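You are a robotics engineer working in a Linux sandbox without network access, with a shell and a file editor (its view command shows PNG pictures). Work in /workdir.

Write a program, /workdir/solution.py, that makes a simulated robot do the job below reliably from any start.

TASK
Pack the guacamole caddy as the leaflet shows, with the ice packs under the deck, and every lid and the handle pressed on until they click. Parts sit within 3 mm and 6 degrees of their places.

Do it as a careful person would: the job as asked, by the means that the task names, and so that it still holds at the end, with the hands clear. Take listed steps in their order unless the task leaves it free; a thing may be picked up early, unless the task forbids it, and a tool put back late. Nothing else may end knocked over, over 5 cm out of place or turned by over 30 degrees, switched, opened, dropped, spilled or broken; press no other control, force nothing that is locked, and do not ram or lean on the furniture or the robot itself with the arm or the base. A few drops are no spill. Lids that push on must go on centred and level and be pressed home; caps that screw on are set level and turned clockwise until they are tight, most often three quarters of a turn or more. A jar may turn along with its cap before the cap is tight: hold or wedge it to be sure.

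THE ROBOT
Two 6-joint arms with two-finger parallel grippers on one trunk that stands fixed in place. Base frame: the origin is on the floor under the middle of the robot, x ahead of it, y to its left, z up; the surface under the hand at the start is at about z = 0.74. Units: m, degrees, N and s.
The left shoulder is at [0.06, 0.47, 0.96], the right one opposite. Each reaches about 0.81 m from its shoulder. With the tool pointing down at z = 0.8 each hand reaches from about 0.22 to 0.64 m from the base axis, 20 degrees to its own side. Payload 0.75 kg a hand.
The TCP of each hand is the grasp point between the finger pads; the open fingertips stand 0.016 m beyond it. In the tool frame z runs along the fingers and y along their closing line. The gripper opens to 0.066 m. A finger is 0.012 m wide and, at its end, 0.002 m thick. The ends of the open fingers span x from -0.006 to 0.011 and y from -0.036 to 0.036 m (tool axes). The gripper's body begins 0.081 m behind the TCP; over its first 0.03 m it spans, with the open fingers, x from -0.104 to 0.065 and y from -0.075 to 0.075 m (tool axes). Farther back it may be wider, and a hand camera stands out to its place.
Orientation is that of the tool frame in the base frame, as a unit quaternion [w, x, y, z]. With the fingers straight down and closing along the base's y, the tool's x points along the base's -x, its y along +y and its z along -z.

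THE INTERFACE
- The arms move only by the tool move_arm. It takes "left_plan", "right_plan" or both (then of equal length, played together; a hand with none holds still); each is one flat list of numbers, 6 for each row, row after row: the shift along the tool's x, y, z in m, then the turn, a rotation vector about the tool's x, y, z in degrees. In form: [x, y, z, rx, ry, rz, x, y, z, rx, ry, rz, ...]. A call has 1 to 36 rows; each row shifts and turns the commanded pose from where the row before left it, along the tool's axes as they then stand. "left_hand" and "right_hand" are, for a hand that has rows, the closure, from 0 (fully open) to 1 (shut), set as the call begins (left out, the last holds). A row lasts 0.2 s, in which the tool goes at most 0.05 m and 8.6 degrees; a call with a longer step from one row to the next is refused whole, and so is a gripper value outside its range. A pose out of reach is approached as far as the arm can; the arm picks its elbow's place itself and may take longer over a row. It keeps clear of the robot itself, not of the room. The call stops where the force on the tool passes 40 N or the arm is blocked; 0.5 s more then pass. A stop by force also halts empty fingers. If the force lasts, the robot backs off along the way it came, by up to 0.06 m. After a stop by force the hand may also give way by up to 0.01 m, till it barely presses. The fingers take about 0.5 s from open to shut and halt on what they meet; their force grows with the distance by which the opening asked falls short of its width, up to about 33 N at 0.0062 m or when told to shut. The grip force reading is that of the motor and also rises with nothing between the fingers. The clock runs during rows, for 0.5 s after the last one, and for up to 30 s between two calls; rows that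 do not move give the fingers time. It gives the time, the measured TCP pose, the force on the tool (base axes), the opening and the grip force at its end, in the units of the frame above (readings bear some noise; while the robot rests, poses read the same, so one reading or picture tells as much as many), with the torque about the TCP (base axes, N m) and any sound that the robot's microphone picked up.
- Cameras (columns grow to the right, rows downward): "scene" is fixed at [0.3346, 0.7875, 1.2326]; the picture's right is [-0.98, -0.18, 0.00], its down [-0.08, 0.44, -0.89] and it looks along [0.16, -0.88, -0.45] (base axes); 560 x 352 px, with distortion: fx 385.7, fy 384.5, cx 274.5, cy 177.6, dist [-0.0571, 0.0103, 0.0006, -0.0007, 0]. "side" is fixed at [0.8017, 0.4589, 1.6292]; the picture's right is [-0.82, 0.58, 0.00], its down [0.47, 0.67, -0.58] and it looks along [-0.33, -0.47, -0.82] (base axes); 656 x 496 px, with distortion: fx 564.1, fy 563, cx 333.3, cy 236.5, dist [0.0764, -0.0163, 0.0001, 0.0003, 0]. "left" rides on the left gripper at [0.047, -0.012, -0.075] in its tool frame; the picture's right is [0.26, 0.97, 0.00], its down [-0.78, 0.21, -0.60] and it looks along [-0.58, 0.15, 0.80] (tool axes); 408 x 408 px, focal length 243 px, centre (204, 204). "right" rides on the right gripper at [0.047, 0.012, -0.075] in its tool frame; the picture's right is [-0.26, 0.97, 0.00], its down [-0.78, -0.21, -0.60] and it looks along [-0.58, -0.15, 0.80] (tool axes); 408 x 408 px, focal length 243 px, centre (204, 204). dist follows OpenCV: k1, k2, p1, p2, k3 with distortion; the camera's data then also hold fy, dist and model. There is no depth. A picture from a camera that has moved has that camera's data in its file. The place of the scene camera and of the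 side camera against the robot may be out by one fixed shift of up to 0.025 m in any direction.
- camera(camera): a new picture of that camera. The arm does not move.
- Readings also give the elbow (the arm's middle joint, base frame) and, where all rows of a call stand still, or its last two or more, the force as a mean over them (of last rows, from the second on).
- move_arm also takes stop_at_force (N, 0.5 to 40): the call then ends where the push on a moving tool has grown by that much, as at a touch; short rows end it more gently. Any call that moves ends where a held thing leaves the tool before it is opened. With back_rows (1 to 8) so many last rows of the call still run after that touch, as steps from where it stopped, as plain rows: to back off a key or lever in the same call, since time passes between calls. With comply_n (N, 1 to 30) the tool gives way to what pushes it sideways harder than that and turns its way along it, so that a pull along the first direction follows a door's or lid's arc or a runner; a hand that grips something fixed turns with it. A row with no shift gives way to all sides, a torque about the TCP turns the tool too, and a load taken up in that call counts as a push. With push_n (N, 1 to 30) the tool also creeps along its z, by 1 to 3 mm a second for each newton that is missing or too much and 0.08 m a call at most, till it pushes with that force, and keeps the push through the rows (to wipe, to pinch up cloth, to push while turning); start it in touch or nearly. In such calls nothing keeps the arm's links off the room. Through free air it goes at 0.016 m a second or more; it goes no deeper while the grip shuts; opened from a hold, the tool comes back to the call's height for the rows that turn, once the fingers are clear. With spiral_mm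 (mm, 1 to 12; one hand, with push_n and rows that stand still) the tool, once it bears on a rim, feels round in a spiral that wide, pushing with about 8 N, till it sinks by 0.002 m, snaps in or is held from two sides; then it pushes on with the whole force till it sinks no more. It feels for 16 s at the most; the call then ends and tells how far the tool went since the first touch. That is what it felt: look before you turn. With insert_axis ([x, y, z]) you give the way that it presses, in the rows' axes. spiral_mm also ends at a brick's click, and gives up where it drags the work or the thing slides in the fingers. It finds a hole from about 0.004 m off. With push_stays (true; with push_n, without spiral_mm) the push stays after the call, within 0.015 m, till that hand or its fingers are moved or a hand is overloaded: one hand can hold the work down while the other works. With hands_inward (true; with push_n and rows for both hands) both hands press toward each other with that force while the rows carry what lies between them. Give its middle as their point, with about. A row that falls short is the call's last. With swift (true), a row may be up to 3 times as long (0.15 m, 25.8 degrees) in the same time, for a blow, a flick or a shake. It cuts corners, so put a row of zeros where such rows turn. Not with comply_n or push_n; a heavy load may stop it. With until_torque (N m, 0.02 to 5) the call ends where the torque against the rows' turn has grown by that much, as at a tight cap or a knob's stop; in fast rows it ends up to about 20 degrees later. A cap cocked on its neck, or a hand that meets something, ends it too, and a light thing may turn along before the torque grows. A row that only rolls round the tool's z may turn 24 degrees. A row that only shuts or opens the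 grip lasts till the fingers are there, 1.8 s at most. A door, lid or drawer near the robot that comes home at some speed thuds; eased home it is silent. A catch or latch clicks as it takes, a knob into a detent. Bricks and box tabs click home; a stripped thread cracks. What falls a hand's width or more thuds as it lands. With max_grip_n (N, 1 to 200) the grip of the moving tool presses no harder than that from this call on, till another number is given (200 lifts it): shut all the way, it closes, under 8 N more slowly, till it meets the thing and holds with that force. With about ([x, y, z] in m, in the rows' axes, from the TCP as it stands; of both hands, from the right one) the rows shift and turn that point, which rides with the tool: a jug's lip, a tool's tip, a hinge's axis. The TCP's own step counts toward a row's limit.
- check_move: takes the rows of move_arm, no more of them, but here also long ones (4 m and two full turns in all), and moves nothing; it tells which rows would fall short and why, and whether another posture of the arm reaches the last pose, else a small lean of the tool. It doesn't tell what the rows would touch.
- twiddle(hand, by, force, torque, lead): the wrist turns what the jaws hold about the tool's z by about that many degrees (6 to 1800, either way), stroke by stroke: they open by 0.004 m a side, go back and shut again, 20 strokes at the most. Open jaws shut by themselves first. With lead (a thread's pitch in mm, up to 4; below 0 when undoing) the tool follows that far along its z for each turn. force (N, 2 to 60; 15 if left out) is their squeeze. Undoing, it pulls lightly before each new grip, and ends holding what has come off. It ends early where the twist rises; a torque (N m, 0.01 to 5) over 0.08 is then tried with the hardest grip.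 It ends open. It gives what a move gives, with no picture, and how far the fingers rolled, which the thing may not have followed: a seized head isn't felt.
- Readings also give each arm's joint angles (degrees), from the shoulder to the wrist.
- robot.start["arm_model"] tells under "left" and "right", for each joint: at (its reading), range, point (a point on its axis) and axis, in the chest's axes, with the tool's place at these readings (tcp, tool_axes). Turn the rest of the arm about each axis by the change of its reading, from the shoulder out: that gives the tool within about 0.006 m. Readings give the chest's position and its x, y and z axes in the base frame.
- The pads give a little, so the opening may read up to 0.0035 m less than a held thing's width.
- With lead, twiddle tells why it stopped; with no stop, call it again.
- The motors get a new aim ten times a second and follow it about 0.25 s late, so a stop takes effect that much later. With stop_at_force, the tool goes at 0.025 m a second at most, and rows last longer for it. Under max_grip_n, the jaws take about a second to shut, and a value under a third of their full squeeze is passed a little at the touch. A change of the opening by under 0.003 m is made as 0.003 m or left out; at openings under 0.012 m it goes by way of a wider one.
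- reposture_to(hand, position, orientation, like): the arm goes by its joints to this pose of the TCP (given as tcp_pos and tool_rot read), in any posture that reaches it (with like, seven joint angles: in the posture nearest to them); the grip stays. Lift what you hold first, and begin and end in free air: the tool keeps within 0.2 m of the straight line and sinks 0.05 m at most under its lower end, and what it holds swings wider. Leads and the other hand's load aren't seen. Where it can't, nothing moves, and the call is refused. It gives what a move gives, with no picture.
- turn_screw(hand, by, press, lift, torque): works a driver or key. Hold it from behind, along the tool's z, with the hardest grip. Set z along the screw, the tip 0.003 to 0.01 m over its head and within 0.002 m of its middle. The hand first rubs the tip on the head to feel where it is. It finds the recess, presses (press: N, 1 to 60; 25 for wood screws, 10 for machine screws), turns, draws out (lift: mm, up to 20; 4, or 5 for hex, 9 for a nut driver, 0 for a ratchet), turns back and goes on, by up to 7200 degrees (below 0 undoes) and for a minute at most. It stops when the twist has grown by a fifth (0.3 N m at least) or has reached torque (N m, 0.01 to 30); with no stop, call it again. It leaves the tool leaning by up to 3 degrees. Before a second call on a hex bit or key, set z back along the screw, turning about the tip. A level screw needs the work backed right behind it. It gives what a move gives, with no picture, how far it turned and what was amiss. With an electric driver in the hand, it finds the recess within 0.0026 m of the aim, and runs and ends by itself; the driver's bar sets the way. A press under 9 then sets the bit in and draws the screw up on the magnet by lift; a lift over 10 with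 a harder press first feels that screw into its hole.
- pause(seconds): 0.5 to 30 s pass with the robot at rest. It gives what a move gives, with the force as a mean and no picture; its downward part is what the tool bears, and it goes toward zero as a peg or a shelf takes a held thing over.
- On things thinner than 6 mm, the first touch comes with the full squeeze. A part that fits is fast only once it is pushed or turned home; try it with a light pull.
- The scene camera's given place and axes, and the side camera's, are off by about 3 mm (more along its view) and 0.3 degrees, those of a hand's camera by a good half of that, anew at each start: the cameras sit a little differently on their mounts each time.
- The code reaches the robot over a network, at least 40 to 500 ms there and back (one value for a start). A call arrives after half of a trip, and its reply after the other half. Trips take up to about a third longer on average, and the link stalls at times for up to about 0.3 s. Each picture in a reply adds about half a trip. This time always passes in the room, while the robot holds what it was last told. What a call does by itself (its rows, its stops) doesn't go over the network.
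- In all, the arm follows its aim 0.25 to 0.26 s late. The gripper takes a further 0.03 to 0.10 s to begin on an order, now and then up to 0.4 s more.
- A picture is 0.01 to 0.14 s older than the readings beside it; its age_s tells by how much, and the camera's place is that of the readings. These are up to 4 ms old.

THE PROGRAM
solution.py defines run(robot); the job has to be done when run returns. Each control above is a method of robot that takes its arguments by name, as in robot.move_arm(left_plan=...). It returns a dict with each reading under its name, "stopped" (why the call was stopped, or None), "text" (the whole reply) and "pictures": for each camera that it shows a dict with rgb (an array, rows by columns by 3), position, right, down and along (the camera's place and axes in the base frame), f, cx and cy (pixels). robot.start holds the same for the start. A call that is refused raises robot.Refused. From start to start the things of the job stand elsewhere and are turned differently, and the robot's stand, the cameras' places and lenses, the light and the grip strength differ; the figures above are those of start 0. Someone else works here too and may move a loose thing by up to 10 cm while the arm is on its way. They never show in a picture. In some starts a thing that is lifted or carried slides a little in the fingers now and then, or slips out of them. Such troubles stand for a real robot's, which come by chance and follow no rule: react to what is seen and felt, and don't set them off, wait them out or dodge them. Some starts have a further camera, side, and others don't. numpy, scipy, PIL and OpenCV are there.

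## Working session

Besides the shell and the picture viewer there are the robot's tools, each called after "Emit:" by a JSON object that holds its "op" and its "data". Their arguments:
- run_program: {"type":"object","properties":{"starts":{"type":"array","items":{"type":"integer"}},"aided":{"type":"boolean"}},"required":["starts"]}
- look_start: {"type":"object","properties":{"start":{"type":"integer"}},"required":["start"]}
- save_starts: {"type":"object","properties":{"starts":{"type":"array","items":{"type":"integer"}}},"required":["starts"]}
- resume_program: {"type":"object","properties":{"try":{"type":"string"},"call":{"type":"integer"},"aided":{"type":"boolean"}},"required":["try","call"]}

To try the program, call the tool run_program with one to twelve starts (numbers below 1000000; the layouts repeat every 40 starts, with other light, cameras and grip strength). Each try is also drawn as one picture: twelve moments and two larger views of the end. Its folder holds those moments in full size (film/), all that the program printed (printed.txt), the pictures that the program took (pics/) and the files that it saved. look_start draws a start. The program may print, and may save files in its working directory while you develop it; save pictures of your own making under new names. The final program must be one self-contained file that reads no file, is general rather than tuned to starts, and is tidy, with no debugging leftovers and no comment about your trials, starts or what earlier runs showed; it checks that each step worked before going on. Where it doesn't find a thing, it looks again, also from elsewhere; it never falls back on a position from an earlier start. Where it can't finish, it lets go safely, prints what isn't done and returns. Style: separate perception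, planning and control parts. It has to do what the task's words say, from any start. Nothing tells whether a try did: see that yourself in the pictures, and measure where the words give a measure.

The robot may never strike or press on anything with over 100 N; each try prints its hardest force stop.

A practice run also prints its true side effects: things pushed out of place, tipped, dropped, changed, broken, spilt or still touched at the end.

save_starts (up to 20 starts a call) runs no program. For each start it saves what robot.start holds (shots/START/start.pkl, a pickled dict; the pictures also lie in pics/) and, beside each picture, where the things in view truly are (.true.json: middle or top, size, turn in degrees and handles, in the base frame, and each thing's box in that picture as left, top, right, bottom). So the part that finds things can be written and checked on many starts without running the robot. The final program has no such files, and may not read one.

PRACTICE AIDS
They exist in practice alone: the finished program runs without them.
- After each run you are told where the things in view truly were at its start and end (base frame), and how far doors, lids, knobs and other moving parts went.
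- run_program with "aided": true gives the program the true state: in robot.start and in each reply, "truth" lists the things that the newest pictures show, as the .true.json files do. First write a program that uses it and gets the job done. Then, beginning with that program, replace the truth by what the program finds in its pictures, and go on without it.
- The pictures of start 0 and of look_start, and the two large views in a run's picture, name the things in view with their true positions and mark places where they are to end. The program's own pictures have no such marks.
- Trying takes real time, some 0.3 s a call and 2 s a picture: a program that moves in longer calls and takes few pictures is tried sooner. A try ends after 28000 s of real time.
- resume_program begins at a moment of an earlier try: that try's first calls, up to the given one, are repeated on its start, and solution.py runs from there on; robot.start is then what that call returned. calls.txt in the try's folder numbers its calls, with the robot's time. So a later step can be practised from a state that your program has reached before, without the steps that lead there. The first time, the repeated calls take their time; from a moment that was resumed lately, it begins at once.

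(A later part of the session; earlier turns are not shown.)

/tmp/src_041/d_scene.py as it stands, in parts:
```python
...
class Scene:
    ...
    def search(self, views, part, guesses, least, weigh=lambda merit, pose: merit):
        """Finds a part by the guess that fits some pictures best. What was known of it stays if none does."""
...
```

Emit:
{"op": "run_program", "data": {"starts": [31,32,33,34,35,36,37,38,39,41,42,43], "aided": true}}

```text
start 31: the program ran to its end; ended at 1192 s after 615 calls; force stops 0; side effects: none; picture: runs/041_start31/film.png
truly, at the start (base frame, m): blue ice pack middle [0.41, 0.153, 0.758], turned -13.0 degrees; blue ice pack middle [0.5, 0.12, 0.761], turned 0.0 degrees; white cup deck middle [0.65, 0.195, 0.765], turned -90.0 degrees; guacamole tub middle [0.446, -0.014, 0.777], turned 82.0 degrees; red tomato cup middle [0.63, -0.305, 0.777], turned -90.0 degrees; purple onion cup middle [0.712, -0.305, 0.777], turned -90.0 degrees; green cilantro cup middle [0.63, -0.39, 0.777], turned -90.0 degrees; yellow corn cup middle [0.712, -0.39, 0.777], turned -90.0 degrees; orange chili shaker middle [0.59, -0.455, 0.8], turned -90.0 degrees; green tub cover middle [0.415, -0.171, 0.762], turned -94.0 degrees; white cup lid middle [0.546, -0.305, 0.764], turned -90.0 degrees; white cup lid middle [0.546, -0.392, 0.764], turned -90.0 degrees; white cup lid middle [0.446, -0.287, 0.764], turned 17.0 degrees; white cup lid middle [0.416, -0.388, 0.761], turned -165.0 degrees; carrying handle middle [0.59, -0.508, 0.825], turned 0.0 degrees; long walnut board middle [0.59, -0.1, 0.758], turned -90.0 degrees
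truly, at the end (base frame, m): blue ice pack middle [0.555, -0.186, 0.765], turned -63.0 degrees; blue ice pack middle [0.485, -0.047, 0.765], turned -63.0 degrees; white cup deck middle [0.52, -0.117, 0.8], turned -63.0 degrees; guacamole tub middle [0.483, -0.045, 0.803], turned 117.0 degrees; red tomato cup middle [0.56, -0.115, 0.803], turned -64.0 degrees; purple onion cup middle [0.592, -0.18, 0.803], turned -78.0 degrees; green cilantro cup middle [0.495, -0.147, 0.803], turned -62.0 degrees; yellow corn cup middle [0.528, -0.211, 0.803], turned -64.0 degrees; orange chili shaker middle [0.507, -0.091, 0.805], turned 41.0 degrees; green tub cover middle [0.483, -0.045, 0.834], turned 117.0 degrees; white cup lid middle [0.495, -0.147, 0.834], turned -64.0 degrees; white cup lid middle [0.528, -0.211, 0.834], turned -48.0 degrees; white cup lid middle [0.592, -0.18, 0.834], turned 14.0 degrees; white cup lid middle [0.56, -0.115, 0.834], turned 71.0 degrees; carrying handle middle [0.519, -0.117, 0.855], turned 117.0 degrees; red tape gun middle [0.424, 0.569, 0.769], turned 10.0 degrees
Trying again: the deck left the fingers
The caddy is packed.
calls 615 pics 150 t 1191.5 real 1796 cpu 84

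start 32: the program ran to its end; ended at 1300 s after 633 calls; force stops 0; side effects: none; picture: runs/041_start32/film.png
truly, at the start (base frame, m): blue ice pack middle [0.401, 0.205, 0.758], turned -122.0 degrees; blue ice pack middle [0.48, 0.084, 0.761], turned -128.0 degrees; white cup deck middle [0.65, 0.145, 0.765], turned -90.0 degrees; guacamole tub middle [0.397, -0.057, 0.77], turned -1.0 degrees; red tomato cup middle [0.63, -0.355, 0.777], turned -90.0 degrees; purple onion cup middle [0.723, -0.361, 0.777], turned 70.0 degrees; green cilantro cup middle [0.63, -0.44, 0.777], turned -90.0 degrees; yellow corn cup middle [0.712, -0.44, 0.777], turned -90.0 degrees; orange chili shaker middle [0.59, -0.505, 0.8], turned -90.0 degrees; green tub cover middle [0.472, -0.228, 0.764], turned 0.0 degrees; white cup lid middle [0.546, -0.355, 0.764], turned -90.0 degrees; white cup lid middle [0.546, -0.442, 0.764], turned -90.0 degrees; white cup lid middle [0.437, -0.353, 0.764], turned 80.0 degrees; white cup lid middle [0.459, -0.442, 0.764], turned -90.0 degrees; carrying handle middle [0.59, -0.558, 0.825], turned 0.0 degrees; long walnut board middle [0.59, -0.15, 0.758], turned -90.0 degrees
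truly, at the end (base frame, m): blue ice pack middle [0.548, -0.235, 0.765], turned 118.0 degrees; blue ice pack middle [0.474, -0.098, 0.765], turned 118.0 degrees; white cup deck middle [0.51, -0.166, 0.8], turned -62.0 degrees; guacamole tub middle [0.472, -0.093, 0.803], turned -62.0 degrees; red tomato cup middle [0.55, -0.164, 0.803], turned -74.0 degrees; purple onion cup middle [0.583, -0.226, 0.803], turned 98.0 degrees; green cilantro cup middle [0.486, -0.196, 0.803], turned -76.0 degrees; yellow corn cup middle [0.52, -0.26, 0.803], turned -60.0 degrees; orange chili shaker middle [0.495, -0.141, 0.804], turned -137.0 degrees; green tub cover middle [0.472, -0.093, 0.834], turned -62.0 degrees; white cup lid middle [0.486, -0.196, 0.834], turned -77.0 degrees; white cup lid middle [0.52, -0.26, 0.834], turned -47.0 degrees; white cup lid middle [0.55, -0.164, 0.834], turned 96.0 degrees; white cup lid middle [0.583, -0.226, 0.834], turned -55.0 degrees; carrying handle middle [0.51, -0.167, 0.855], turned 118.0 degrees; red tape gun middle [0.424, 0.519, 0.769], turned 10.0 degrees
Trying again: the ice is not where it was
Trying again: the ice left the fingers
Trying again: the ice left the fingers
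Trying again: the deck left the fingers
The caddy is packed.
calls 633 pics 157 t 1300.2 real 1884 cpu 112

start 33: the program ran to its end; ended at 1646 s after 796 calls; force stops 0; side effects: none; picture: runs/041_start33/film.png
truly, at the start (base frame, m): blue ice pack middle [0.406, 0.275, 0.757], turned -171.0 degrees; blue ice pack middle [0.47, 0.153, 0.761], turned -83.0 degrees; white cup deck middle [0.65, 0.245, 0.765], turned -90.0 degrees; guacamole tub middle [0.443, 0.031, 0.777], turned 93.0 degrees; red tomato cup middle [0.63, -0.255, 0.777], turned -90.0 degrees; purple onion cup middle [0.726, -0.262, 0.777], turned 154.0 degrees; green cilantro cup middle [0.63, -0.34, 0.777], turned -90.0 degrees; yellow corn cup middle [0.712, -0.34, 0.777], turned -90.0 degrees; orange chili shaker middle [0.59, -0.405, 0.8], turned -90.0 degrees; green tub cover middle [0.472, -0.128, 0.764], turned 0.0 degrees; white cup lid middle [0.546, -0.255, 0.764], turned -90.0 degrees; white cup lid middle [0.546, -0.342, 0.764], turned -90.0 degrees; white cup lid middle [0.413, -0.262, 0.76], turned 17.0 degrees; white cup lid middle [0.418, -0.379, 0.762], turned 36.0 degrees; carrying handle middle [0.59, -0.458, 0.825], turned 0.0 degrees; long walnut board middle [0.59, -0.05, 0.758], turned -90.0 degrees
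truly, at the end (base frame, m): blue ice pack middle [0.548, -0.151, 0.765], turned 107.0 degrees; blue ice pack middle [0.502, -0.003, 0.765], turned 108.0 degrees; white cup deck middle [0.525, -0.077, 0.8], turned -73.0 degrees; guacamole tub middle [0.501, 0.001, 0.803], turned -73.0 degrees; red tomato cup middle [0.564, -0.082, 0.803], turned -70.0 degrees; purple onion cup middle [0.586, -0.15, 0.803], turned -174.0 degrees; green cilantro cup middle [0.495, -0.104, 0.803], turned -72.0 degrees; yellow corn cup middle [0.517, -0.172, 0.803], turned -72.0 degrees; orange chili shaker middle [0.517, -0.05, 0.804], turned 34.0 degrees; green tub cover middle [0.501, 0.001, 0.834], turned -73.0 degrees; white cup lid middle [0.495, -0.104, 0.834], turned -147.0 degrees; white cup lid middle [0.517, -0.172, 0.834], turned -42.0 degrees; white cup lid middle [0.564, -0.082, 0.834], turned -100.0 degrees; white cup lid middle [0.586, -0.15, 0.834], turned -99.0 degrees; carrying handle middle [0.524, -0.077, 0.855], turned 107.0 degrees
Trying again: the deck left the fingers
The caddy is packed.
calls 796 pics 192 t 1646.1 real 2504 cpu 119

start 34: the program ran to its end; ended at 1931 s after 1140 calls; force stops 0; side effects: none; picture: runs/041_start34/film.png
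truly, at the start (base frame, m): blue ice pack middle [0.419, 0.275, 0.76], turned -55.0 degrees; blue ice pack middle [0.418, 0.116, 0.76], turned -46.0 degrees; white cup deck middle [0.65, 0.195, 0.765], turned -90.0 degrees; guacamole tub middle [0.472, -0.022, 0.777], turned 0.0 degrees; red tomato cup middle [0.63, -0.305, 0.777], turned -90.0 degrees; purple onion cup middle [0.712, -0.305, 0.777], turned -90.0 degrees; green cilantro cup middle [0.63, -0.39, 0.777], turned -90.0 degrees; yellow corn cup middle [0.706, -0.416, 0.777], turned 135.0 degrees; orange chili shaker middle [0.59, -0.455, 0.8], turned -90.0 degrees; green tub cover middle [0.456, -0.145, 0.764], turned 78.0 degrees; white cup lid middle [0.546, -0.305, 0.764], turned -90.0 degrees; white cup lid middle [0.546, -0.392, 0.764], turned -90.0 degrees; white cup lid middle [0.447, -0.273, 0.764], turned 157.0 degrees; white cup lid middle [0.459, -0.392, 0.764], turned -90.0 degrees; carrying handle middle [0.59, -0.508, 0.825], turned 0.0 degrees; long walnut board middle [0.59, -0.1, 0.758], turned -90.0 degrees
truly, at the end (base frame, m): blue ice pack middle [0.55, -0.193, 0.765], turned 120.0 degrees; blue ice pack middle [0.473, -0.059, 0.765], turned -60.0 degrees; white cup deck middle [0.512, -0.126, 0.8], turned -60.0 degrees; guacamole tub middle [0.471, -0.056, 0.803], turned -60.0 degrees; red tomato cup middle [0.552, -0.122, 0.803], turned -74.0 degrees; purple onion cup middle [0.588, -0.184, 0.803], turned -70.0 degrees; green cilantro cup middle [0.49, -0.158, 0.803], turned -74.0 degrees; yellow corn cup middle [0.526, -0.221, 0.803], turned -177.0 degrees; orange chili shaker middle [0.497, -0.101, 0.804], turned 46.0 degrees; green tub cover middle [0.471, -0.056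, 0.834], turned -60.0 degrees; white cup lid middle [0.49, -0.158, 0.834], turned 0.0 degrees; white cup lid middle [0.526, -0.221, 0.834], turned -43.0 degrees; white cup lid middle [0.552, -0.122, 0.834], turned 159.0 degrees; white cup lid middle [0.588, -0.184, 0.834], turned -30.0 degrees; carrying handle middle [0.511, -0.126, 0.855], turned 120.0 degrees; red tape gun middle [0.424, 0.569, 0.769], turned 10.0 degrees
Trying again: the ice is not where it was
Trying again: the deck sticks 7 mm above its place
The caddy is packed.
calls 1140 pics 269 t 1931.4 real 3099 cpu 141

start 35: the program ran to its end; ended at 1263 s after 578 calls; force stops 0; side effects: none; picture: runs/041_start35/film.png
truly, at the start (base frame, m): blue ice pack middle [0.391, 0.199, 0.757], turned -107.0 degrees; blue ice pack middle [0.5, 0.12, 0.761], turned 0.0 degrees; white cup deck middle [0.65, 0.195, 0.765], turned -90.0 degrees; guacamole tub middle [0.415, -0.013, 0.775], turned -147.0 degrees; red tomato cup middle [0.63, -0.305, 0.777], turned -90.0 degrees; purple onion cup middle [0.712, -0.305, 0.777], turned -90.0 degrees; green cilantro cup middle [0.634, -0.378, 0.777], turned 26.0 degrees; yellow corn cup middle [0.71, -0.419, 0.777], turned 83.0 degrees; orange chili shaker middle [0.59, -0.455, 0.8], turned -90.0 degrees; green tub cover middle [0.472, -0.162, 0.764], turned -9.0 degrees; white cup lid middle [0.538, -0.316, 0.764], turned 83.0 degrees; white cup lid middle [0.546, -0.392, 0.764], turned -90.0 degrees; white cup lid middle [0.418, -0.291, 0.762], turned 137.0 degrees; white cup lid middle [0.459, -0.392, 0.764], turned -90.0 degrees; carrying handle middle [0.59, -0.508, 0.825], turned 0.0 degrees; teal caddy base middle [0.62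, -0.1, 0.78], turned -90.0 degrees
truly, at the end (base frame, m): blue ice pack middle [0.542, -0.211, 0.765], turned 108.0 degrees; blue ice pack middle [0.494, -0.065, 0.765], turned -72.0 degrees; white cup deck middle [0.518, -0.138, 0.8], turned -72.0 degrees; guacamole tub middle [0.493, -0.059, 0.803], turned 108.0 degrees; red tomato cup middle [0.556, -0.142, 0.803], turned -102.0 degrees; purple onion cup middle [0.58, -0.21, 0.803], turned -38.0 degrees; green cilantro cup middle [0.488, -0.165, 0.803], turned 44.0 degrees; yellow corn cup middle [0.511, -0.232, 0.803], turned -169.0 degrees; orange chili shaker middle [0.508, -0.111, 0.804], turned 33.0 degrees; green tub cover middle [0.493, -0.059, 0.834], turned 108.0 degrees; white cup lid middle [0.488, -0.165, 0.834], turned -167.0 degrees; white cup lid middle [0.511, -0.232, 0.834], turned -54.0 degrees; white cup lid middle [0.556, -0.142, 0.834], turned 8.0 degrees; white cup lid middle [0.58, -0.21, 0.834], turned -71.0 degrees; carrying handle middle [0.517, -0.138, 0.855], turned 108.0 degrees; red tape gun middle [0.424, 0.569, 0.769], turned 10.0 degrees
The caddy is packed.
calls 578 pics 142 t 1262.3 real 1870 cpu 74

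start 36: the program ran to its end; ended at 1082 s after 576 calls; force stops 0; side effects: none; picture: runs/041_start36/film.png
truly, at the start (base frame, m): blue ice pack middle [0.469, 0.312, 0.761], turned -51.0 degrees; blue ice pack middle [0.458, 0.119, 0.761], turned -124.0 degrees; white cup deck middle [0.65, 0.195, 0.765], turned -90.0 degrees; guacamole tub middle [0.437, -0.053, 0.777], turned -176.0 degrees; red tomato cup middle [0.63, -0.305, 0.777], turned -90.0 degrees; purple onion cup middle [0.712, -0.305, 0.777], turned -90.0 degrees; green cilantro cup middle [0.63, -0.39, 0.777], turned -90.0 degrees; yellow corn cup middle [0.712, -0.39, 0.777], turned -90.0 degrees; orange chili shaker middle [0.59, -0.455, 0.8], turned -90.0 degrees; green tub cover middle [0.412, -0.199, 0.761], turned -5.0 degrees; white cup lid middle [0.546, -0.305, 0.764], turned -90.0 degrees; white cup lid middle [0.546, -0.392, 0.764], turned -90.0 degrees; white cup lid middle [0.459, -0.305, 0.764], turned -90.0 degrees; white cup lid middle [0.459, -0.392, 0.764], turned -90.0 degrees; carrying handle middle [0.59, -0.508, 0.825], turned 0.0 degrees; long walnut board middle [0.59, -0.1, 0.758], turned -90.0 degrees
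truly, at the end (base frame, m): blue ice pack middle [0.524, -0.048, 0.765], turned 106.0 degrees; blue ice pack middle [0.566, -0.197, 0.765], turned 106.0 degrees; white cup deck middle [0.544, -0.122, 0.8], turned -74.0 degrees; guacamole tub middle [0.521, -0.044, 0.803], turned 106.0 degrees; red tomato cup middle [0.583, -0.128, 0.803], turned -58.0 degrees; purple onion cup middle [0.603, -0.198, 0.803], turned -73.0 degrees; green cilantro cup middle [0.514, -0.147, 0.803], turned -75.0 degrees; yellow corn cup middle [0.534, -0.218, 0.803], turned -59.0 degrees; orange chili shaker middle [0.536, -0.095, 0.804], turned 30.0 degrees; green tub cover middle [0.521, -0.044, 0.834], turned 106.0 degrees; white cup lid middle [0.514, -0.147, 0.834], turned -14.0 degrees; white cup lid middle [0.534, -0.218, 0.834], turned -44.0 degrees; white cup lid middle [0.583, -0.128, 0.834], turned -148.0 degrees; white cup lid middle [0.603, -0.198, 0.834], turned -28.0 degrees; carrying handle middle [0.544, -0.123, 0.855], turned 106.0 degrees; red tape gun middle [0.424, 0.569, 0.769], turned 10.0 degrees
The caddy is packed.
calls 576 pics 140 t 1082.0 real 1660 cpu 85

start 37: the program ran to its end; ended at 1139 s after 620 calls; force stops 0; side effects: none; picture: runs/041_start37/film.png
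truly, at the start (base frame, m): blue ice pack middle [0.493, 0.31, 0.761], turned 75.0 degrees; blue ice pack middle [0.439, 0.173, 0.761], turned 123.0 degrees; white cup deck middle [0.65, 0.195, 0.765], turned -90.0 degrees; guacamole tub middle [0.472, -0.022, 0.777], turned 0.0 degrees; red tomato cup middle [0.63, -0.305, 0.777], turned -90.0 degrees; purple onion cup middle [0.724, -0.315, 0.777], turned -76.0 degrees; green cilantro cup middle [0.63, -0.39, 0.777], turned -90.0 degrees; yellow corn cup middle [0.708, -0.427, 0.777], turned 20.0 degrees; orange chili shaker middle [0.59, -0.455, 0.8], turned -90.0 degrees; green tub cover middle [0.449, -0.166, 0.764], turned 99.0 degrees; white cup lid middle [0.546, -0.305, 0.764], turned -90.0 degrees; white cup lid middle [0.546, -0.392, 0.764], turned -90.0 degrees; white cup lid middle [0.459, -0.305, 0.764], turned -90.0 degrees; white cup lid middle [0.464, -0.426, 0.764], turned -134.0 degrees; carrying handle middle [0.59, -0.508, 0.825], turned 0.0 degrees; long walnut board middle [0.59, -0.1, 0.758], turned -90.0 degrees
truly, at the end (base frame, m): blue ice pack middle [0.483, -0.053, 0.765], turned -61.0 degrees; blue ice pack middle [0.558, -0.189, 0.765], turned -61.0 degrees; white cup deck middle [0.52, -0.12, 0.8], turned -61.0 degrees; guacamole tub middle [0.481, -0.048, 0.803], turned -61.0 degrees; red tomato cup middle [0.56, -0.117, 0.803], turned -75.0 degrees; purple onion cup middle [0.595, -0.18, 0.803], turned -33.0 degrees; green cilantro cup middle [0.497, -0.152, 0.803], turned -73.0 degrees; yellow corn cup middle [0.532, -0.215, 0.803], turned 125.0 degrees; orange chili shaker middle [0.506, -0.095, 0.804], turned 44.0 degrees; green tub cover middle [0.481, -0.048,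 0.834], turned -61.0 degrees; white cup lid middle [0.497, -0.152, 0.834], turned -16.0 degrees; white cup lid middle [0.532, -0.215, 0.834], turned -46.0 degrees; white cup lid middle [0.56, -0.117, 0.834], turned -75.0 degrees; white cup lid middle [0.595, -0.18, 0.834], turned -29.0 degrees; carrying handle middle [0.52, -0.121, 0.855], turned 119.0 degrees; red tape gun middle [0.424, 0.569, 0.769], turned 10.0 degrees
The caddy is packed.
calls 620 pics 147 t 1139.1 real 1758 cpu 79

start 38: the program ran to its end; ended at 1101 s after 655 calls; force stops 0; side effects: none; picture: runs/041_start38/film.png
truly, at the start (base frame, m): blue ice pack middle [0.48, 0.321, 0.761], turned -112.0 degrees; blue ice pack middle [0.5, 0.12, 0.761], turned 0.0 degrees; white cup deck middle [0.65, 0.195, 0.765], turned -90.0 degrees; guacamole tub middle [0.427, -0.016, 0.777], turned -163.0 degrees; red tomato cup middle [0.63, -0.305, 0.777], turned -90.0 degrees; purple onion cup middle [0.724, -0.303, 0.777], turned -141.0 degrees; green cilantro cup middle [0.63, -0.39, 0.777], turned -90.0 degrees; yellow corn cup middle [0.729, -0.431, 0.777], turned -146.0 degrees; orange chili shaker middle [0.59, -0.455, 0.8], turned -90.0 degrees; green tub cover middle [0.458, -0.15, 0.764], turned -89.0 degrees; white cup lid middle [0.546, -0.305, 0.764], turned -90.0 degrees; white cup lid middle [0.546, -0.392, 0.764], turned -90.0 degrees; white cup lid middle [0.459, -0.305, 0.764], turned -90.0 degrees; white cup lid middle [0.416, -0.426, 0.761], turned 20.0 degrees; carrying handle middle [0.59, -0.508, 0.825], turned 0.0 degrees; long walnut board middle [0.59, -0.1, 0.758], turned -90.0 degrees
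truly, at the end (base frame, m): blue ice pack middle [0.537, -0.196, 0.765], turned 107.0 degrees; blue ice pack middle [0.492, -0.048, 0.765], turned -73.0 degrees; white cup deck middle [0.514, -0.122, 0.8], turned -73.0 degrees; guacamole tub middle [0.489, -0.043, 0.803], turned 107.0 degrees; red tomato cup middle [0.552, -0.127, 0.803], turned -72.0 degrees; purple onion cup middle [0.575, -0.196, 0.803], turned -88.0 degrees; green cilantro cup middle [0.484, -0.149, 0.803], turned -73.0 degrees; yellow corn cup middle [0.507, -0.217, 0.803], turned -41.0 degrees; orange chili shaker middle [0.505, -0.095, 0.804], turned 32.0 degrees; green tub cover middle [0.489, -0.043, 0.834], turned 107.0 degrees; white cup lid middle [0.484, -0.149, 0.834], turned -148.0 degrees; white cup lid middle [0.507, -0.217, 0.834], turned -42.0 degrees; white cup lid middle [0.575, -0.196, 0.834], turned -102.0 degrees; white cup lid middle [0.552, -0.127, 0.834], turned -84.0 degrees; carrying handle middle [0.514, -0.122, 0.855], turned 107.0 degrees; red tape gun middle [0.424, 0.569, 0.769], turned 10.0 degrees
The caddy is packed.
calls 655 pics 155 t 1100.6 real 1686 cpu 77

start 39: the program ran to its end; ended at 1364 s after 663 calls; force stops 0; side effects: none; picture: runs/041_start39/film.png
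truly, at the start (base frame, m): blue ice pack middle [0.404, 0.257, 0.757], turned -157.0 degrees; blue ice pack middle [0.466, 0.114, 0.761], turned -31.0 degrees; white cup deck middle [0.65, 0.195, 0.765], turned -90.0 degrees; guacamole tub middle [0.41, -0.022, 0.775], turned -85.0 degrees; red tomato cup middle [0.637, -0.297, 0.777], turned -157.0 degrees; purple onion cup middle [0.712, -0.305, 0.777], turned -90.0 degrees; green cilantro cup middle [0.63, -0.39, 0.777], turned -90.0 degrees; yellow corn cup middle [0.734, -0.421, 0.777], turned -37.0 degrees; orange chili shaker middle [0.59, -0.455, 0.8], turned -90.0 degrees; green tub cover middle [0.467, -0.144, 0.764], turned 35.0 degrees; white cup lid middle [0.546, -0.305, 0.764], turned -90.0 degrees; white cup lid middle [0.546, -0.392, 0.764], turned -90.0 degrees; white cup lid middle [0.459, -0.305, 0.764], turned -90.0 degrees; white cup lid middle [0.459, -0.392, 0.764], turned -90.0 degrees; carrying handle middle [0.59, -0.508, 0.825], turned 0.0 degrees; long walnut board middle [0.59, -0.1, 0.758], turned -90.0 degrees
truly, at the end (base frame, m): blue ice pack middle [0.55, -0.186, 0.765], turned 116.0 degrees; blue ice pack middle [0.481, -0.047, 0.765], turned -64.0 degrees; white cup deck middle [0.515, -0.116, 0.8], turned -64.0 degrees; guacamole tub middle [0.477, -0.042, 0.803], turned -64.0 degrees; red tomato cup middle [0.553, -0.114, 0.803], turned -130.0 degrees; purple onion cup middle [0.587, -0.178, 0.803], turned -78.0 degrees; green cilantro cup middle [0.489, -0.146, 0.803], turned -63.0 degrees; yellow corn cup middle [0.521, -0.211, 0.803], turned -42.0 degrees; orange chili shaker middle [0.501, -0.09, 0.804], turned 44.0 degrees; green tub cover middle [0.477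, -0.042, 0.834], turned 116.0 degrees; white cup lid middle [0.489, -0.146, 0.834], turned -63.0 degrees; white cup lid middle [0.521, -0.211, 0.834], turned -49.0 degrees; white cup lid middle [0.553, -0.114, 0.834], turned -78.0 degrees; white cup lid middle [0.587, -0.178, 0.834], turned -78.0 degrees; carrying handle middle [0.514, -0.117, 0.855], turned 116.0 degrees; red tape gun middle [0.424, 0.569, 0.769], turned 10.0 degrees
The caddy is packed.
calls 663 pics 168 t 1363.6 real 2035 cpu 99

start 41: the program ran to its end; ended at 1243 s after 674 calls; force stops 0; side effects: none; picture: runs/041_start41/film.png
truly, at the start (base frame, m): blue ice pack middle [0.463, 0.254, 0.761], turned 162.0 degrees; blue ice pack middle [0.439, 0.142, 0.761], turned -88.0 degrees; white cup deck middle [0.65, 0.195, 0.765], turned -90.0 degrees; guacamole tub middle [0.441, 0.035, 0.777], turned 4.0 degrees; red tomato cup middle [0.63, -0.305, 0.777], turned -90.0 degrees; purple onion cup middle [0.712, -0.305, 0.777], turned -90.0 degrees; green cilantro cup middle [0.63, -0.39, 0.777], turned -90.0 degrees; yellow corn cup middle [0.712, -0.39, 0.777], turned -90.0 degrees; orange chili shaker middle [0.59, -0.455, 0.8], turned -90.0 degrees; green tub cover middle [0.472, -0.178, 0.764], turned 0.0 degrees; white cup lid middle [0.546, -0.305, 0.764], turned -90.0 degrees; white cup lid middle [0.546, -0.392, 0.764], turned -90.0 degrees; white cup lid middle [0.459, -0.305, 0.764], turned -90.0 degrees; white cup lid middle [0.459, -0.392, 0.764], turned -90.0 degrees; carrying handle middle [0.59, -0.508, 0.825], turned 0.0 degrees; long walnut board middle [0.59, -0.1, 0.758], turned -90.0 degrees
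truly, at the end (base frame, m): blue ice pack middle [0.475, -0.051, 0.765], turned 118.0 degrees; blue ice pack middle [0.549, -0.188, 0.765], turned 118.0 degrees; white cup deck middle [0.512, -0.118, 0.8], turned -62.0 degrees; guacamole tub middle [0.472, -0.045, 0.803], turned -61.0 degrees; red tomato cup middle [0.551, -0.114, 0.803], turned -51.0 degrees; purple onion cup middle [0.586, -0.179, 0.803], turned -78.0 degrees; green cilantro cup middle [0.489, -0.15, 0.803], turned -63.0 degrees; yellow corn cup middle [0.523, -0.212, 0.803], turned -16.0 degrees; orange chili shaker middle [0.498, -0.093, 0.804], turned 43.0 degrees; green tub cover middle [0.472, -0.045, 0.834], turned -61.0 degrees; white cup lid middle [0.523, -0.212, 0.834], turned -85.0 degrees; white cup lid middle [0.489, -0.15, 0.834], turned -32.0 degrees; white cup lid middle [0.586, -0.179, 0.834], turned -90.0 degrees; white cup lid middle [0.551, -0.114, 0.834], turned -50.0 degrees; carrying handle middle [0.512, -0.118, 0.855], turned 118.0 degrees
Trying again: the lid has moved
The caddy is packed.
calls 674 pics 160 t 1243.2 real 1905 cpu 91

start 42: the program ran to its end; ended at 965 s after 552 calls; force stops 0; side effects: none; picture: runs/041_start42/film.png
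truly, at the start (base frame, m): blue ice pack middle [0.445, 0.336, 0.76], turned -104.0 degrees; blue ice pack middle [0.417, 0.12, 0.76], turned -103.0 degrees; white cup deck middle [0.65, 0.195, 0.765], turned -90.0 degrees; guacamole tub middle [0.478, -0.054, 0.777], turned 12.0 degrees; red tomato cup middle [0.63, -0.305, 0.777], turned -90.0 degrees; purple onion cup middle [0.712, -0.305, 0.777], turned -90.0 degrees; green cilantro cup middle [0.647, -0.373, 0.777], turned 92.0 degrees; yellow corn cup middle [0.712, -0.39, 0.777], turned -90.0 degrees; orange chili shaker middle [0.59, -0.455, 0.8], turned -90.0 degrees; green tub cover middle [0.413, -0.207, 0.762], turned 119.0 degrees; white cup lid middle [0.546, -0.305, 0.764], turned -90.0 degrees; white cup lid middle [0.546, -0.392, 0.764], turned -90.0 degrees; white cup lid middle [0.459, -0.305, 0.764], turned -90.0 degrees; white cup lid middle [0.454, -0.414, 0.764], turned 127.0 degrees; carrying handle middle [0.59, -0.508, 0.825], turned 0.0 degrees; long walnut board middle [0.59, -0.1, 0.758], turned -90.0 degrees
truly, at the end (base frame, m): blue ice pack middle [0.493, -0.045, 0.765], turned 107.0 degrees; blue ice pack middle [0.54, -0.192, 0.765], turned 107.0 degrees; white cup deck middle [0.516, -0.118, 0.8], turned -73.0 degrees; guacamole tub middle [0.492, -0.04, 0.803], turned -73.0 degrees; red tomato cup middle [0.556, -0.122, 0.803], turned -28.0 degrees; purple onion cup middle [0.578, -0.19, 0.803], turned -72.0 degrees; green cilantro cup middle [0.487, -0.143, 0.803], turned 111.0 degrees; yellow corn cup middle [0.508, -0.211, 0.803], turned -57.0 degrees; orange chili shaker middle [0.507, -0.09, 0.804], turned 49.0 degrees; green tub cover middle [0.492, -0.04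, 0.834], turned -73.0 degrees; white cup lid middle [0.508, -0.211, 0.834], turned -139.0 degrees; white cup lid middle [0.487, -0.143, 0.834], turned -43.0 degrees; white cup lid middle [0.578, -0.19, 0.834], turned -87.0 degrees; white cup lid middle [0.556, -0.122, 0.834], turned -170.0 degrees; carrying handle middle [0.516, -0.118, 0.855], turned 107.0 degrees; red tape gun middle [0.424, 0.569, 0.769], turned 10.0 degrees
The caddy is packed.
calls 552 pics 141 t 964.8 real 1523 cpu 76

start 43: the program ran to its end; ended at 1522 s after 751 calls; force stops 1, the hardest at 40 N; side effects: none; picture: runs/041_start43/film.png
truly, at the start (base frame, m): blue ice pack middle [0.519, 0.405, 0.757], turned 12.0 degrees; blue ice pack middle [0.5, 0.17, 0.761], turned 0.0 degrees; white cup deck middle [0.65, 0.245, 0.765], turned -90.0 degrees; guacamole tub middle [0.472, 0.028, 0.777], turned 0.0 degrees; red tomato cup middle [0.63, -0.255, 0.777], turned -90.0 degrees; purple onion cup middle [0.712, -0.255, 0.777], turned -90.0 degrees; green cilantro cup middle [0.63, -0.34, 0.777], turned -90.0 degrees; yellow corn cup middle [0.701, -0.345, 0.777], turned -25.0 degrees; orange chili shaker middle [0.59, -0.405, 0.8], turned -90.0 degrees; green tub cover middle [0.441, -0.12, 0.764], turned -123.0 degrees; white cup lid middle [0.546, -0.255, 0.764], turned -90.0 degrees; white cup lid middle [0.546, -0.342, 0.764], turned -90.0 degrees; white cup lid middle [0.459, -0.255, 0.764], turned -90.0 degrees; white cup lid middle [0.46, -0.377, 0.764], turned -163.0 degrees; carrying handle middle [0.59, -0.458, 0.825], turned 0.0 degrees
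truly, at the end (base frame, m): blue ice pack middle [0.482, -0.002, 0.765], turned -61.0 degrees; blue ice pack middle [0.558, -0.139, 0.765], turned -62.0 degrees; white cup deck middle [0.52, -0.071, 0.8], turned -61.0 degrees; guacamole tub middle [0.482, 0.0, 0.803], turned 119.0 degrees; red tomato cup middle [0.559, -0.069, 0.803], turned -75.0 degrees; purple onion cup middle [0.595, -0.13, 0.803], turned -91.0 degrees; green cilantro cup middle [0.497, -0.102, 0.803], turned -61.0 degrees; yellow corn cup middle [0.532, -0.165, 0.803], turned 0.0 degrees; orange chili shaker middle [0.506, -0.046, 0.804], turned 44.0 degrees; green tub cover middle [0.482, 0.0, 0.834], turned 119.0 degrees; white cup lid middle [0.532, -0.165, 0.834], turned -16.0 degrees; white cup lid middle [0.497, -0.102, 0.834], turned -31.0 degrees; white cup lid middle [0.559, -0.069, 0.834], turned -135.0 degrees; white cup lid middle [0.595, -0.13, 0.834], turned -58.0 degrees; carrying handle middle [0.519, -0.071, 0.855], turned 119.0 degrees; red tape gun middle [0.424, 0.619, 0.769], turned 10.0 degrees
Trying again: the right hand was stopped: stopped in row 8 (right hand): the force on the tool passed its limit at 40 N (the readings are from after the stop); the commanded pose is now the measured one
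The caddy is packed.
calls 751 pics 172 t 1522.3 real 2316 cpu 93
```

```bash
cd /workdir/runs; for s in 31 32 33 34 35 36 37 38 39 41 42 43; do awk -v s=$s '/^#[0-9]+ t[0-9]+ insert/{ins=1;n=0;l=""} /SINK/{if(ins){k=$3;n++;l=l" "$5">"$7"/"$9}} /FEEL/{l=l" F"$5} /-> snap/{l=l" "$3} /TROUBLE/{if(ins)print s,k,l,"TROUBLE";ins=0} /^#[0-9]+ t[0-9]+ (verify)/{if(ins&&(n>2))print s,k,l;ins=0} /set_down/{ins=0}' 041_start$s/log.txt; done; grep -B22 -A3 "TROUBLE" 041_start43/log.txt | cut -c1-170
```

```text
31 ice  TROUBLE
31 red  0.4>3.0/25.3 0.2>2.3/24.9 0.5>0.6/0.2
33 ice  0.6>2.7/4.8 F3.9 0.6>3.0/4.3 F2.8 1.2>2.2/3.4 F0.0
34 ice  0.2>2.1/6.2 F1.8 0.5>1.9/6.3 F3.8 0.6>2.8/6.9 F0.2
34 deck  1.0>2.4/7.1 1.0>2.5/12.0 2.8>2.6/12.1 0.7>1.2/6.0 2.0>1.7/12.8 0.8>2.3/6.4 1.3>2.7/7.3 TROUBLE
34 deck  1.9>3.1/20.5 2.0>2.0/12.0 0.6>2.8/14.2 1.3>2.5/12.2 0.9>1.7/7.2 0.4>1.3/5.0 0.6>0.5/0.8
34 green  0.2>1.9/25.7 0.5>2.0/25.7 0.6>0.3/0.3
39 deck  0.5>3.2/5.8 3.2>2.9/11.6 1.0>1.3/-0.4
43 lid  0.5>1.7/5.1 1.0>2.7/3.3 False 0.3>1.3/3.4 False 0.5>1.8/1.3 TROUBLE
 #594 t1199 align yellow  0.01
    #595 trim  moved [-0.1 -0.9 -4.4] err [ 0.3  0.  -0.6 -0.3 -0.   0.1] F [ 0.3 -1.  -0.4] w 15.8
   #596 look right bas:175/0.89 dec:70/0.90 gre:25/0.79 yel:13/0.80 lid:64/0.74 lid:80/0.80 lid:125/0.71 lid:128/0.71 inhand[ 0.3 -0.1  0.   0.3  0.6  0. ]
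      err bas[-2 -3  0] dec[-1 -3  0] gre[-2 -2  0] yel[-1 -2 -1] lid[-2 -3  0] lid[-2 -2  0] lid[-3 -3 -2]t1/9
   doubt 0.30 0.30
    #597 trim  moved [0.6 0.4 0.8] err [ 1.2  0.2  0.5 -0.7  0.   0.1] F [-1.1 -1.1  0. ] w 15.8
    #598 trim  moved [-0.  -0.  -0.2] err [ 1.2  0.2  0.3 -0.7  0.1  0.1] F [4.7 3.  0.8] w 15.8
    #599 trim  moved [-1.1  0.3 -0.1] err [-0.   0.6  0.3 -0.5  0.4  0. ] F [1.  1.5 0.2] w 15.8
    #600 trim  moved [-0.2 -0.5 -1.1] err [-0.3  0.1 -0.8 -0.5  0.5  0.1] F [4.2 3.6 0. ] w 15.8
   #601 look right bas:175/0.90 dec:71/0.92 gre:25/0.74 lid:62/0.73 lid:79/0.79 lid:123/0.72 lid:126/0.73 inhand[ 0.  -0.   0.   0.2  0.1  0. ]
      err bas[-2 -3  0] dec[-1 -3  0] gre[-2 -2  0] lid[-2 -3  0] lid[-1 -2  0] lid[-3 -3 -2]t1/9
   doubt 0.27 0.27
    #602 trim  moved [-0.8 -0.3 -7.8] err [-0.8 -0.8 -1.8 -0.8  0.4  0.1] F [-0.4 -0.6  0.8] w 15.8
    #603 trim  moved [ 2.4  1.3 -0.4] err [ 1.7  0.6  2.3 -0.6  0.1  0.1] F [-2.3 -0.3  2.2] w 15.8
 #603 SINK lid from 0.5 to 1.8 left 1.3
 #603 t1213 snap [ 530.9 -166.8  821.5]/az89/p1
    #604 press 9 moved [ 0.2  0.  -0.2] err [ 0.2  0.  -0.2 -0.   0.2 -0. ] F [-1.8 -0.9  3.1] w 15.8
    #605 press 14 moved [ 0.1 -0.  -0. ] err [ 0.1 -0.  -0.  -0.   0.1  0.1] F [-3.4 -0.8  2.4] w 15.8
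    #606 press 20 moved [ 0.7  0.2 -0.1] err [ 0.7  0.2 -0.1 -0.1  0.3 -0. ] F [-4.1 -2.4  2.2] w 15.8
    #607 press 26 moved [ 0.3  0.1 -0.1] err [ 0.3  0.1 -0.1  0.1  0.   0.1] F [3.7 4.  8.7] w 15.8
   !call 608 move_arm stopped in row 8 (right hand): the force on the tool passed its limit at 40 N (the readings are from after the stop); the commanded pose is now the 
    #609 press 32 moved [-0.1  0.   0.2] err [-0.1  0.   0.2  0.3 -0.1  0. ] F [ 0.4 -0.4  1.1] w 15.8
#610 TROUBLE the right hand was stopped: stopped in row 8 (right hand): the force on the tool passed its limit at 40 N (the readings are from after the stop); the command
== call 610 t 1228.3 packed 12 cpu 74.8
#610 t1228 visit right   
 #610 t1228 travel left [441.4  16.7 890.1]/az-50/p40
```

```bash
cd /workdir/runs; awk '/^#5[4-9][0-9] t[0-9]+ take lid/{p=1} p' 041_start43/log.txt | grep -v "trim\|doubt\|follow\|travel" | sed 's/bas:.*lid:\([0-9]*\/[0-9.]* lid:[0-9]*\/[0-9.]* inhand\)/\1/; s/err bas.*\(lid\[[^]]*\]t\)/err \1/' | cut -c1-130 | awk 'NR<=100' | grep -v "^      err bas" | head -75
```

```text
(no output)
```

```bash
cd /workdir/runs; grep -n "^#[0-9]* t[0-9]* \(take\|insert\|verify\) lid" 041_start43/log.txt | cut -c1-80; a=$(grep -n "^#[0-9]* t[0-9]* take lid" 041_start43/log.txt | sed -n 4p | cut -d: -f1); tail -n +$a 041_start43/log.txt | python -c "
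import sys,re
n=0
for l in sys.stdin:
    if 'take shaker' in l: break
    if ' look ' in l: print(l.split()[0],l.split()[2],*re.findall(r'lid:\S+ inhand.*',l),end=' ')
    elif l.strip().startswith('err'): print(*re.findall(r'lid\[[^]]*\]t\S+',l))
    elif re.search('SINK|snap|TROUBLE|^#|press',l): print(l.rstrip()[:100])
"
```

```text
714:#416 t866 take lid right(0, 0)/h0/p20/c5.6
759:#444 t920 verify lid seat[559.5 -69.5 821.2]
762:#444 t920 take lid right(0, 0)/h0/p25/c5.8
819:#480 t991 verify lid seat[ 593.2 -132.4  821.6]
822:#480 t991 take lid right(0, 0)/h0/p5/c3.6
874:#511 t1050 verify lid seat[ 495.5 -104.4  821.6]
877:#511 t1050 take lid right(0, 0)/h0/p0/c3.8
1061:#629 t1269 verify lid seat[ 530.5 -167.8  821.2]
#511 t1050 take lid right(0, 0)/h0/p0/c3.8
#514 right 
#516 right lid[-2 -2 -1]t2/0
#521 right lid[-2 -2  0]t1/0
#521 t1069 insert seat[ 530.6 -167.5  821.4]
#523 right lid:107/0.70 inhand[ 0.1  0.  -0.1  0.   0.3 -0. ] lid[-1 -2  0]t1/1
#527 right lid:115/0.73 inhand[-0. -0. -0.  0. -0.  0.] lid[-1 -2  0]t1/2
#532 right lid:118/0.75 inhand[-0.  -0.  -0.   0.1 -0.1  0. ] lid[-2 -2  0]t1/2
 #535 SINK lid from 0.5 to 1.7 left 5.1
#541 right lid:117/0.75 inhand[ 0.1 -0.   0.3  0.3 -2.7  0.1] lid[-2 -2  0]t2/2
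#544 right lid:113/0.75 inhand[-0.  -0.   0.   0.2 -0.3  0. ] lid[-2 -3 -1]t1/4
#549 right lid:115/0.74 inhand[ 0.  -0.  -0.   0.2 -0.1  0. ] lid[-2 -2  0]t0/4
#554 right lid:117/0.75 inhand[-0.  -0.  -0.   0.2 -0.1  0. ] lid[-2 -3 -1]t0/4
#557 right lid:114/0.74 inhand[ 0.  -0.  -0.   0.1  0.   0. ] lid[-2 -2 -1]t1/5
 #560 SINK lid from 1.0 to 2.7 left 3.3
 #560 t1134 snap [ 530.8 -167.6  821.4]/az89/p1
    #561 press 9 moved [0.4 0.3 0.1] err [ 0.4  0.3  0.1 -0.1 -0.   0. ] F [-5.6 -3.6 -1.3] w 15.8
    #562 press 14 moved [ 0.6  0.3 -0.5] err [ 0.6  0.3 -0.5  0.1 -0.2 -0. ] F [0.4 1.7 6.4] w 15.8
    #563 press 20 moved [-0.   0.1 -0.1] err [-0.   0.1 -0.1 -0.   0.   0. ] F [2.  0.6 6.6] w 15.8
    #564 press 26 moved [0.1 0.4 0.5] err [ 0.1  0.4  0.5  0.  -0.1  0.1] F [-4.4 -3.2 -0.6] w 15.8
    #565 press 32 moved [-0.4 -0.1 -0.8] err [-0.4 -0.1 -0.8 -0.1 -0.1 -0. ] F [-2.9 -1.6  4.5] w 15
 -> snap False
#568 right lid:122/0.69 inhand[1.2 0.  0.8 0.3 0.5 0. ] lid[-3 -2 -1]t1/9
#573 right lid:122/0.73 inhand[-0.  -0.   0.2  0.3 -0.1  0. ] lid[-3 -2 -2]t0/7
#578 right lid:93/0.73 inhand[-0.  -0.   0.1  0.2 -0.1  0. ] lid[-3 -3 -2]t0/8
#581 right lid:126/0.72 inhand[ 0.  -0.   0.1  0.2  0.1  0. ] lid[-3 -3 -2]t1/8
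 #588 SINK lid from 0.3 to 1.3 left 3.4
 #588 t1184 snap [ 530.6 -167.8  821.4]/az89/p1
    #589 press 9 moved [-0.1  0.7 -2. ] err [-0.1  0.7 -2.   0.1 -0.   0. ] F [4.1 3.7 6.2] w 15.8
    #590 press 14 moved [0.1 0.  0. ] err [ 0.1  0.   0.   0.  -0.   0.1] F [-2.1 -0.3  4.6] w 15.8
    #591 press 20 moved [-0.2 -0.2  1.9] err [-0.2 -0.2  1.9  0.1 -0.1  0.2] F [-5.2 -4.1  0.2] w 15
    #592 press 26 moved [-0.6 -0.6 -1.7] err [-0.6 -0.6 -1.7 -0.1  0.1  0.1] F [-5. -2. -1.] w 15.8
    #593 press 32 moved [-0.8 -0.2 -0.8] err [-0.8 -0.2 -0.8  0.1  0.1  0.3] F [-1.9 -0.2  3.3] w 15
 -> snap False
#596 right lid:128/0.71 inhand[ 0.3 -0.1  0.   0.3  0.6  0. ] lid[-3 -3 -2]t1/9
#601 right lid:126/0.73 inhand[ 0.  -0.   0.   0.2  0.1  0. ] lid[-3 -3 -2]t1/9
 #603 SINK lid from 0.5 to 1.8 left 1.3
 #603 t1213 snap [ 530.9 -166.8  821.5]/az89/p1
    #604 press 9 moved [ 0.2  0.  -0.2] err [ 0.2  0.  -0.2 -0.   0.2 -0. ] F [-1.8 -0.9  3.1] w 15.
    #605 press 14 moved [ 0.1 -0.  -0. ] err [ 0.1 -0.  -0.  -0.   0.1  0.1] F [-3.4 -0.8  2.4] w 15
    #606 press 20 moved [ 0.7  0.2 -0.1] err [ 0.7  0.2 -0.1 -0.1  0.3 -0. ] F [-4.1 -2.4  2.2] w 15
    #607 press 26 moved [ 0.3  0.1 -0.1] err [ 0.3  0.1 -0.1  0.1  0.   0.1] F [3.7 4.  8.7] w 15.8
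    #609 press 32 moved [-0.1  0.   0.2] err [-0.1  0.   0.2  0.3 -0.1  0. ] F [ 0.4 -0.4  1.1] w 15
#610 TROUBLE the right hand was stopped: stopped in row 8 (right hand): the force on the tool passed
#610 t1228 visit right
#612 left lid:25/0.84 inhand[ 0.4  0.1 -3.5 -0.5  8.4  0.1] lid[-2 -1  0]t10/10
#612 t1233 fill seat[ 530.4 -167.6  821.5]
#612 t1233 insert seat[ 530.4 -167.6  821.5]
#615 right lid:118/0.68 inhand[ 0.1 -0.2  1.3 -0.6 -0.9  0.1] lid[-2 -1  0]t2/3
#618 right lid:117/0.70 inhand[-0.1  0.   0.2 -0.2 -0.1  0. ] lid[-2 -2  0]t1/2
 #625 SINK lid from 0.5 to 0.6 left 1.5
 #625 t1259 snap [ 530.5 -167.8  821.2]/az74/p1
    #626 press 9 moved [-0.2 -0.2 -0.5] err [-0.2 -0.2 -0.5 -0.  -0.   0.1] F [-0.3 -0.5  5.3] w 15.
   !call 627 move_arm None ['snap']
    #627 press 14 moved [-0.9 -0.4 -1.2] err [-0.9 -0.4 -1.2  0.  -0.2 -0. ] F [0.2 0.3 2.4] w 15.8
 -> snap True
#629 t1269 verify lid seat[ 530.5 -167.8  821.2]
#629 t1269 fill seat[504.6 -48.  755.6]
```

```bash
cd /workdir/runs; a=$(grep -n "^#[0-9]* t[0-9]* take deck" 041_start34/log.txt | tail -1 | cut -d: -f1); tail -n +$a 041_start34/log.txt | python -c "
import sys,re
n=0
for l in sys.stdin:
    if 'verify' in l: break
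    if ' look ' in l: print(l.split()[0],l.split()[2],*re.findall(r'bas:\S+',l)[:1],*re.findall(r'dec:\S+ inhand.*',l),end=' ')
    elif l.strip().startswith('err'): print(*re.findall(r'(?:bas|dec)\[[^]]*\]\S*',l))
    elif re.search('SINK|snap|TROUBLE|^#|press',l): print(l.rstrip()[:100])
" | cut -c1-125 | awk '/SINK|^#[0-9]+ t/{print last; print; last=""; next}{last=$0}' | grep . | head -40; sed -n "$((a+12)),$((a+60))p" 041_start34/log.txt | grep "trim\|SINK\|align" | cut -c1-130 | head -30
```

```text
#261 t557 take deck right(0, -16)/h90/p15/c7.0
#271 right dec:322/0.82 inhand[-0.1  0.1 -0.1  0.1  0.   0.1] dec[ 2 -1  0]
#271 t578 insert seat[ 511.4 -126.6  795.9]
#303 left bas:159/0.81 bas[3 0 0] dec[2 0 0]
 #311 SINK deck from 1.0 to 2.4 left 7.1
#338 left bas:169/0.81 bas[3 0 0] dec[2 0 0]
 #341 SINK deck from 1.0 to 2.5 left 12.0
#369 right dec:331/0.93 inhand[-0.  0. -0. -0. -0.  0.] dec[2 0 0]
 #371 SINK deck from 2.8 to 2.6 left 12.1
#400 left bas:199/0.78 bas[3 0 0] dec[2 0 1]t0/1
 #406 SINK deck from 0.7 to 1.2 left 6.0
#432 left bas:199/0.81 bas[2 0 0] dec[2 0 1]t0/1
 #435 SINK deck from 2.0 to 1.7 left 12.8
#464 right dec:333/0.93 inhand[ 0.  0. -0. -0. -0.  0.] dec[2 0 0]
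 #470 SINK deck from 0.8 to 2.3 left 6.4
#497 left bas:202/0.79 bas[2 0 1] dec[2 0 0]
 #504 SINK deck from 1.3 to 2.7 left 7.3
#504 TROUBLE the deck sticks 7 mm above its place
#504 t897 fill seat[ 512.  -126.3  796. ]
#504 t897 insert seat[ 512.  -126.3  796. ]
#538 left bas:258/0.82 bas[ 2 -1  1] dec[1 0 1]
 #539 SINK deck from 1.9 to 3.1 left 20.5
#564 right dec:336/0.93 inhand[ 0.  0.  0. -0.  0. -0.] dec[1 0 0]
 #566 SINK deck from 2.0 to 2.0 left 12.0
#593 right dec:338/0.93 inhand[ 0.  0. -0. -0.  0. -0.] dec[ 2 -1  0]
 #594 SINK deck from 0.6 to 2.8 left 14.2
#620 right dec:337/0.93 inhand[-0.  0.  0. -0.  0. -0.] dec[ 2 -1  0]
 #622 SINK deck from 1.3 to 2.5 left 12.2
#642 right dec:338/0.92 inhand[ 0.  0.  0. -0.  0. -0.] dec[ 2 -1  1]
 #649 SINK deck from 0.9 to 1.7 left 7.2
#663 right dec:331/0.93 inhand[-1.1  0.7 -0.7 -0.1  0.1 -0.1] dec[ 3 -1 -1]
 #671 SINK deck from 0.4 to 1.3 left 5.0
#698 left bas:177/0.81 bas[2 0 1] dec[2 0 0]
 #702 SINK deck from 0.6 to 0.5 left 0.8
 #277 t593 align base  0.017
    #278 trim  moved [-0.   0.6 -0.7] err [ 0.1  0.2 -1.1  0.2 -0.1 -0.1] F [ 3.8  1.4 -1.1] w 26.0
    #279 trim  moved [0.2 0.1 0.4] err [ 0.3  0.3 -0.7  0.3 -0.3 -0. ] F [ 6.2  3.4 -2. ] w 26.0
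    #280 trim  moved [-0.3  0.   0.1] err [-0.   0.3 -0.6  0.3 -0.2 -0. ] F [ 3.   1.2 -2.7] w 26.0
    #283 trim  moved [-1.  -1.1  0.3] err [-0.3 -1.2 -0.6  0.1 -0.2 -0.1] F [ 5.   3.1 -1.6] w 26.0
    #284 trim  moved [0.2 0.7 2. ] err [-0.2 -0.5  1.5  0.   0.  -0.1] F [-1.9 -1.8 -1.4] w 26.0
    #285 trim  moved [-0.6  1.  -3. ] err [-0.9  0.5 -1.4  0.2  0.2  0. ] F [ 1.1 -0.6 -0.5] w 26.0
    #286 trim  moved [ 0.  -1.3 -1.3] err [-0.9 -0.9 -2.9 -0.1  0.1  0. ] F [ 1.1 -0.1 -3. ] w 26.0
    #288 trim  moved [-0.1  0.6  3.5] err [-0.2 -0.3  0.6 -0.1  0.1  0.1] F [ 0.6  1.  -1.8] w 26.0
    #289 trim  moved [ 0.2 -0.1  0.2] err [-0.  -0.5  0.7 -0.2  0.   0.1] F [ 0.2 -0.2 -2.4] w 26.0
    #290 trim  moved [-0.4  0.3  0.2] err [-0.5 -0.2  1.  -0.1  0.1  0.1] F [-3.8 -1.7 -1.9] w 26.0
    #291 trim  moved [ 0.1  0.1 -2. ] err [-0.4 -0.1 -1.  -0.   0.1  0.2] F [ 0.   0.2 -0.4] w 26.0
    #293 trim  moved [-0.7 -1.5 -0.5] err [-0.  -0.8 -1.6 -0.2 -0.1  0. ] F [-0.2  0.5 -3. ] w 26.0
    #294 trim  moved [0.5 1.4 2.1] err [ 0.4  0.6  0.5  0.2 -0.2  0.1] F [ 1.9  0.5 -3.2] w 26.0
    #295 trim  moved [ 0.1 -0.4  0.1] err [ 0.6  0.2  0.6  0.1 -0.2  0.1] F [ 0.7  0.6 -1.8] w 26.0
    #296 trim  moved [-0.5 -0.3  0. ] err [ 0.  -0.1  0.6 -0.1 -0.1  0.2] F [ 2.   2.2 -2.4] w 26.0
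```

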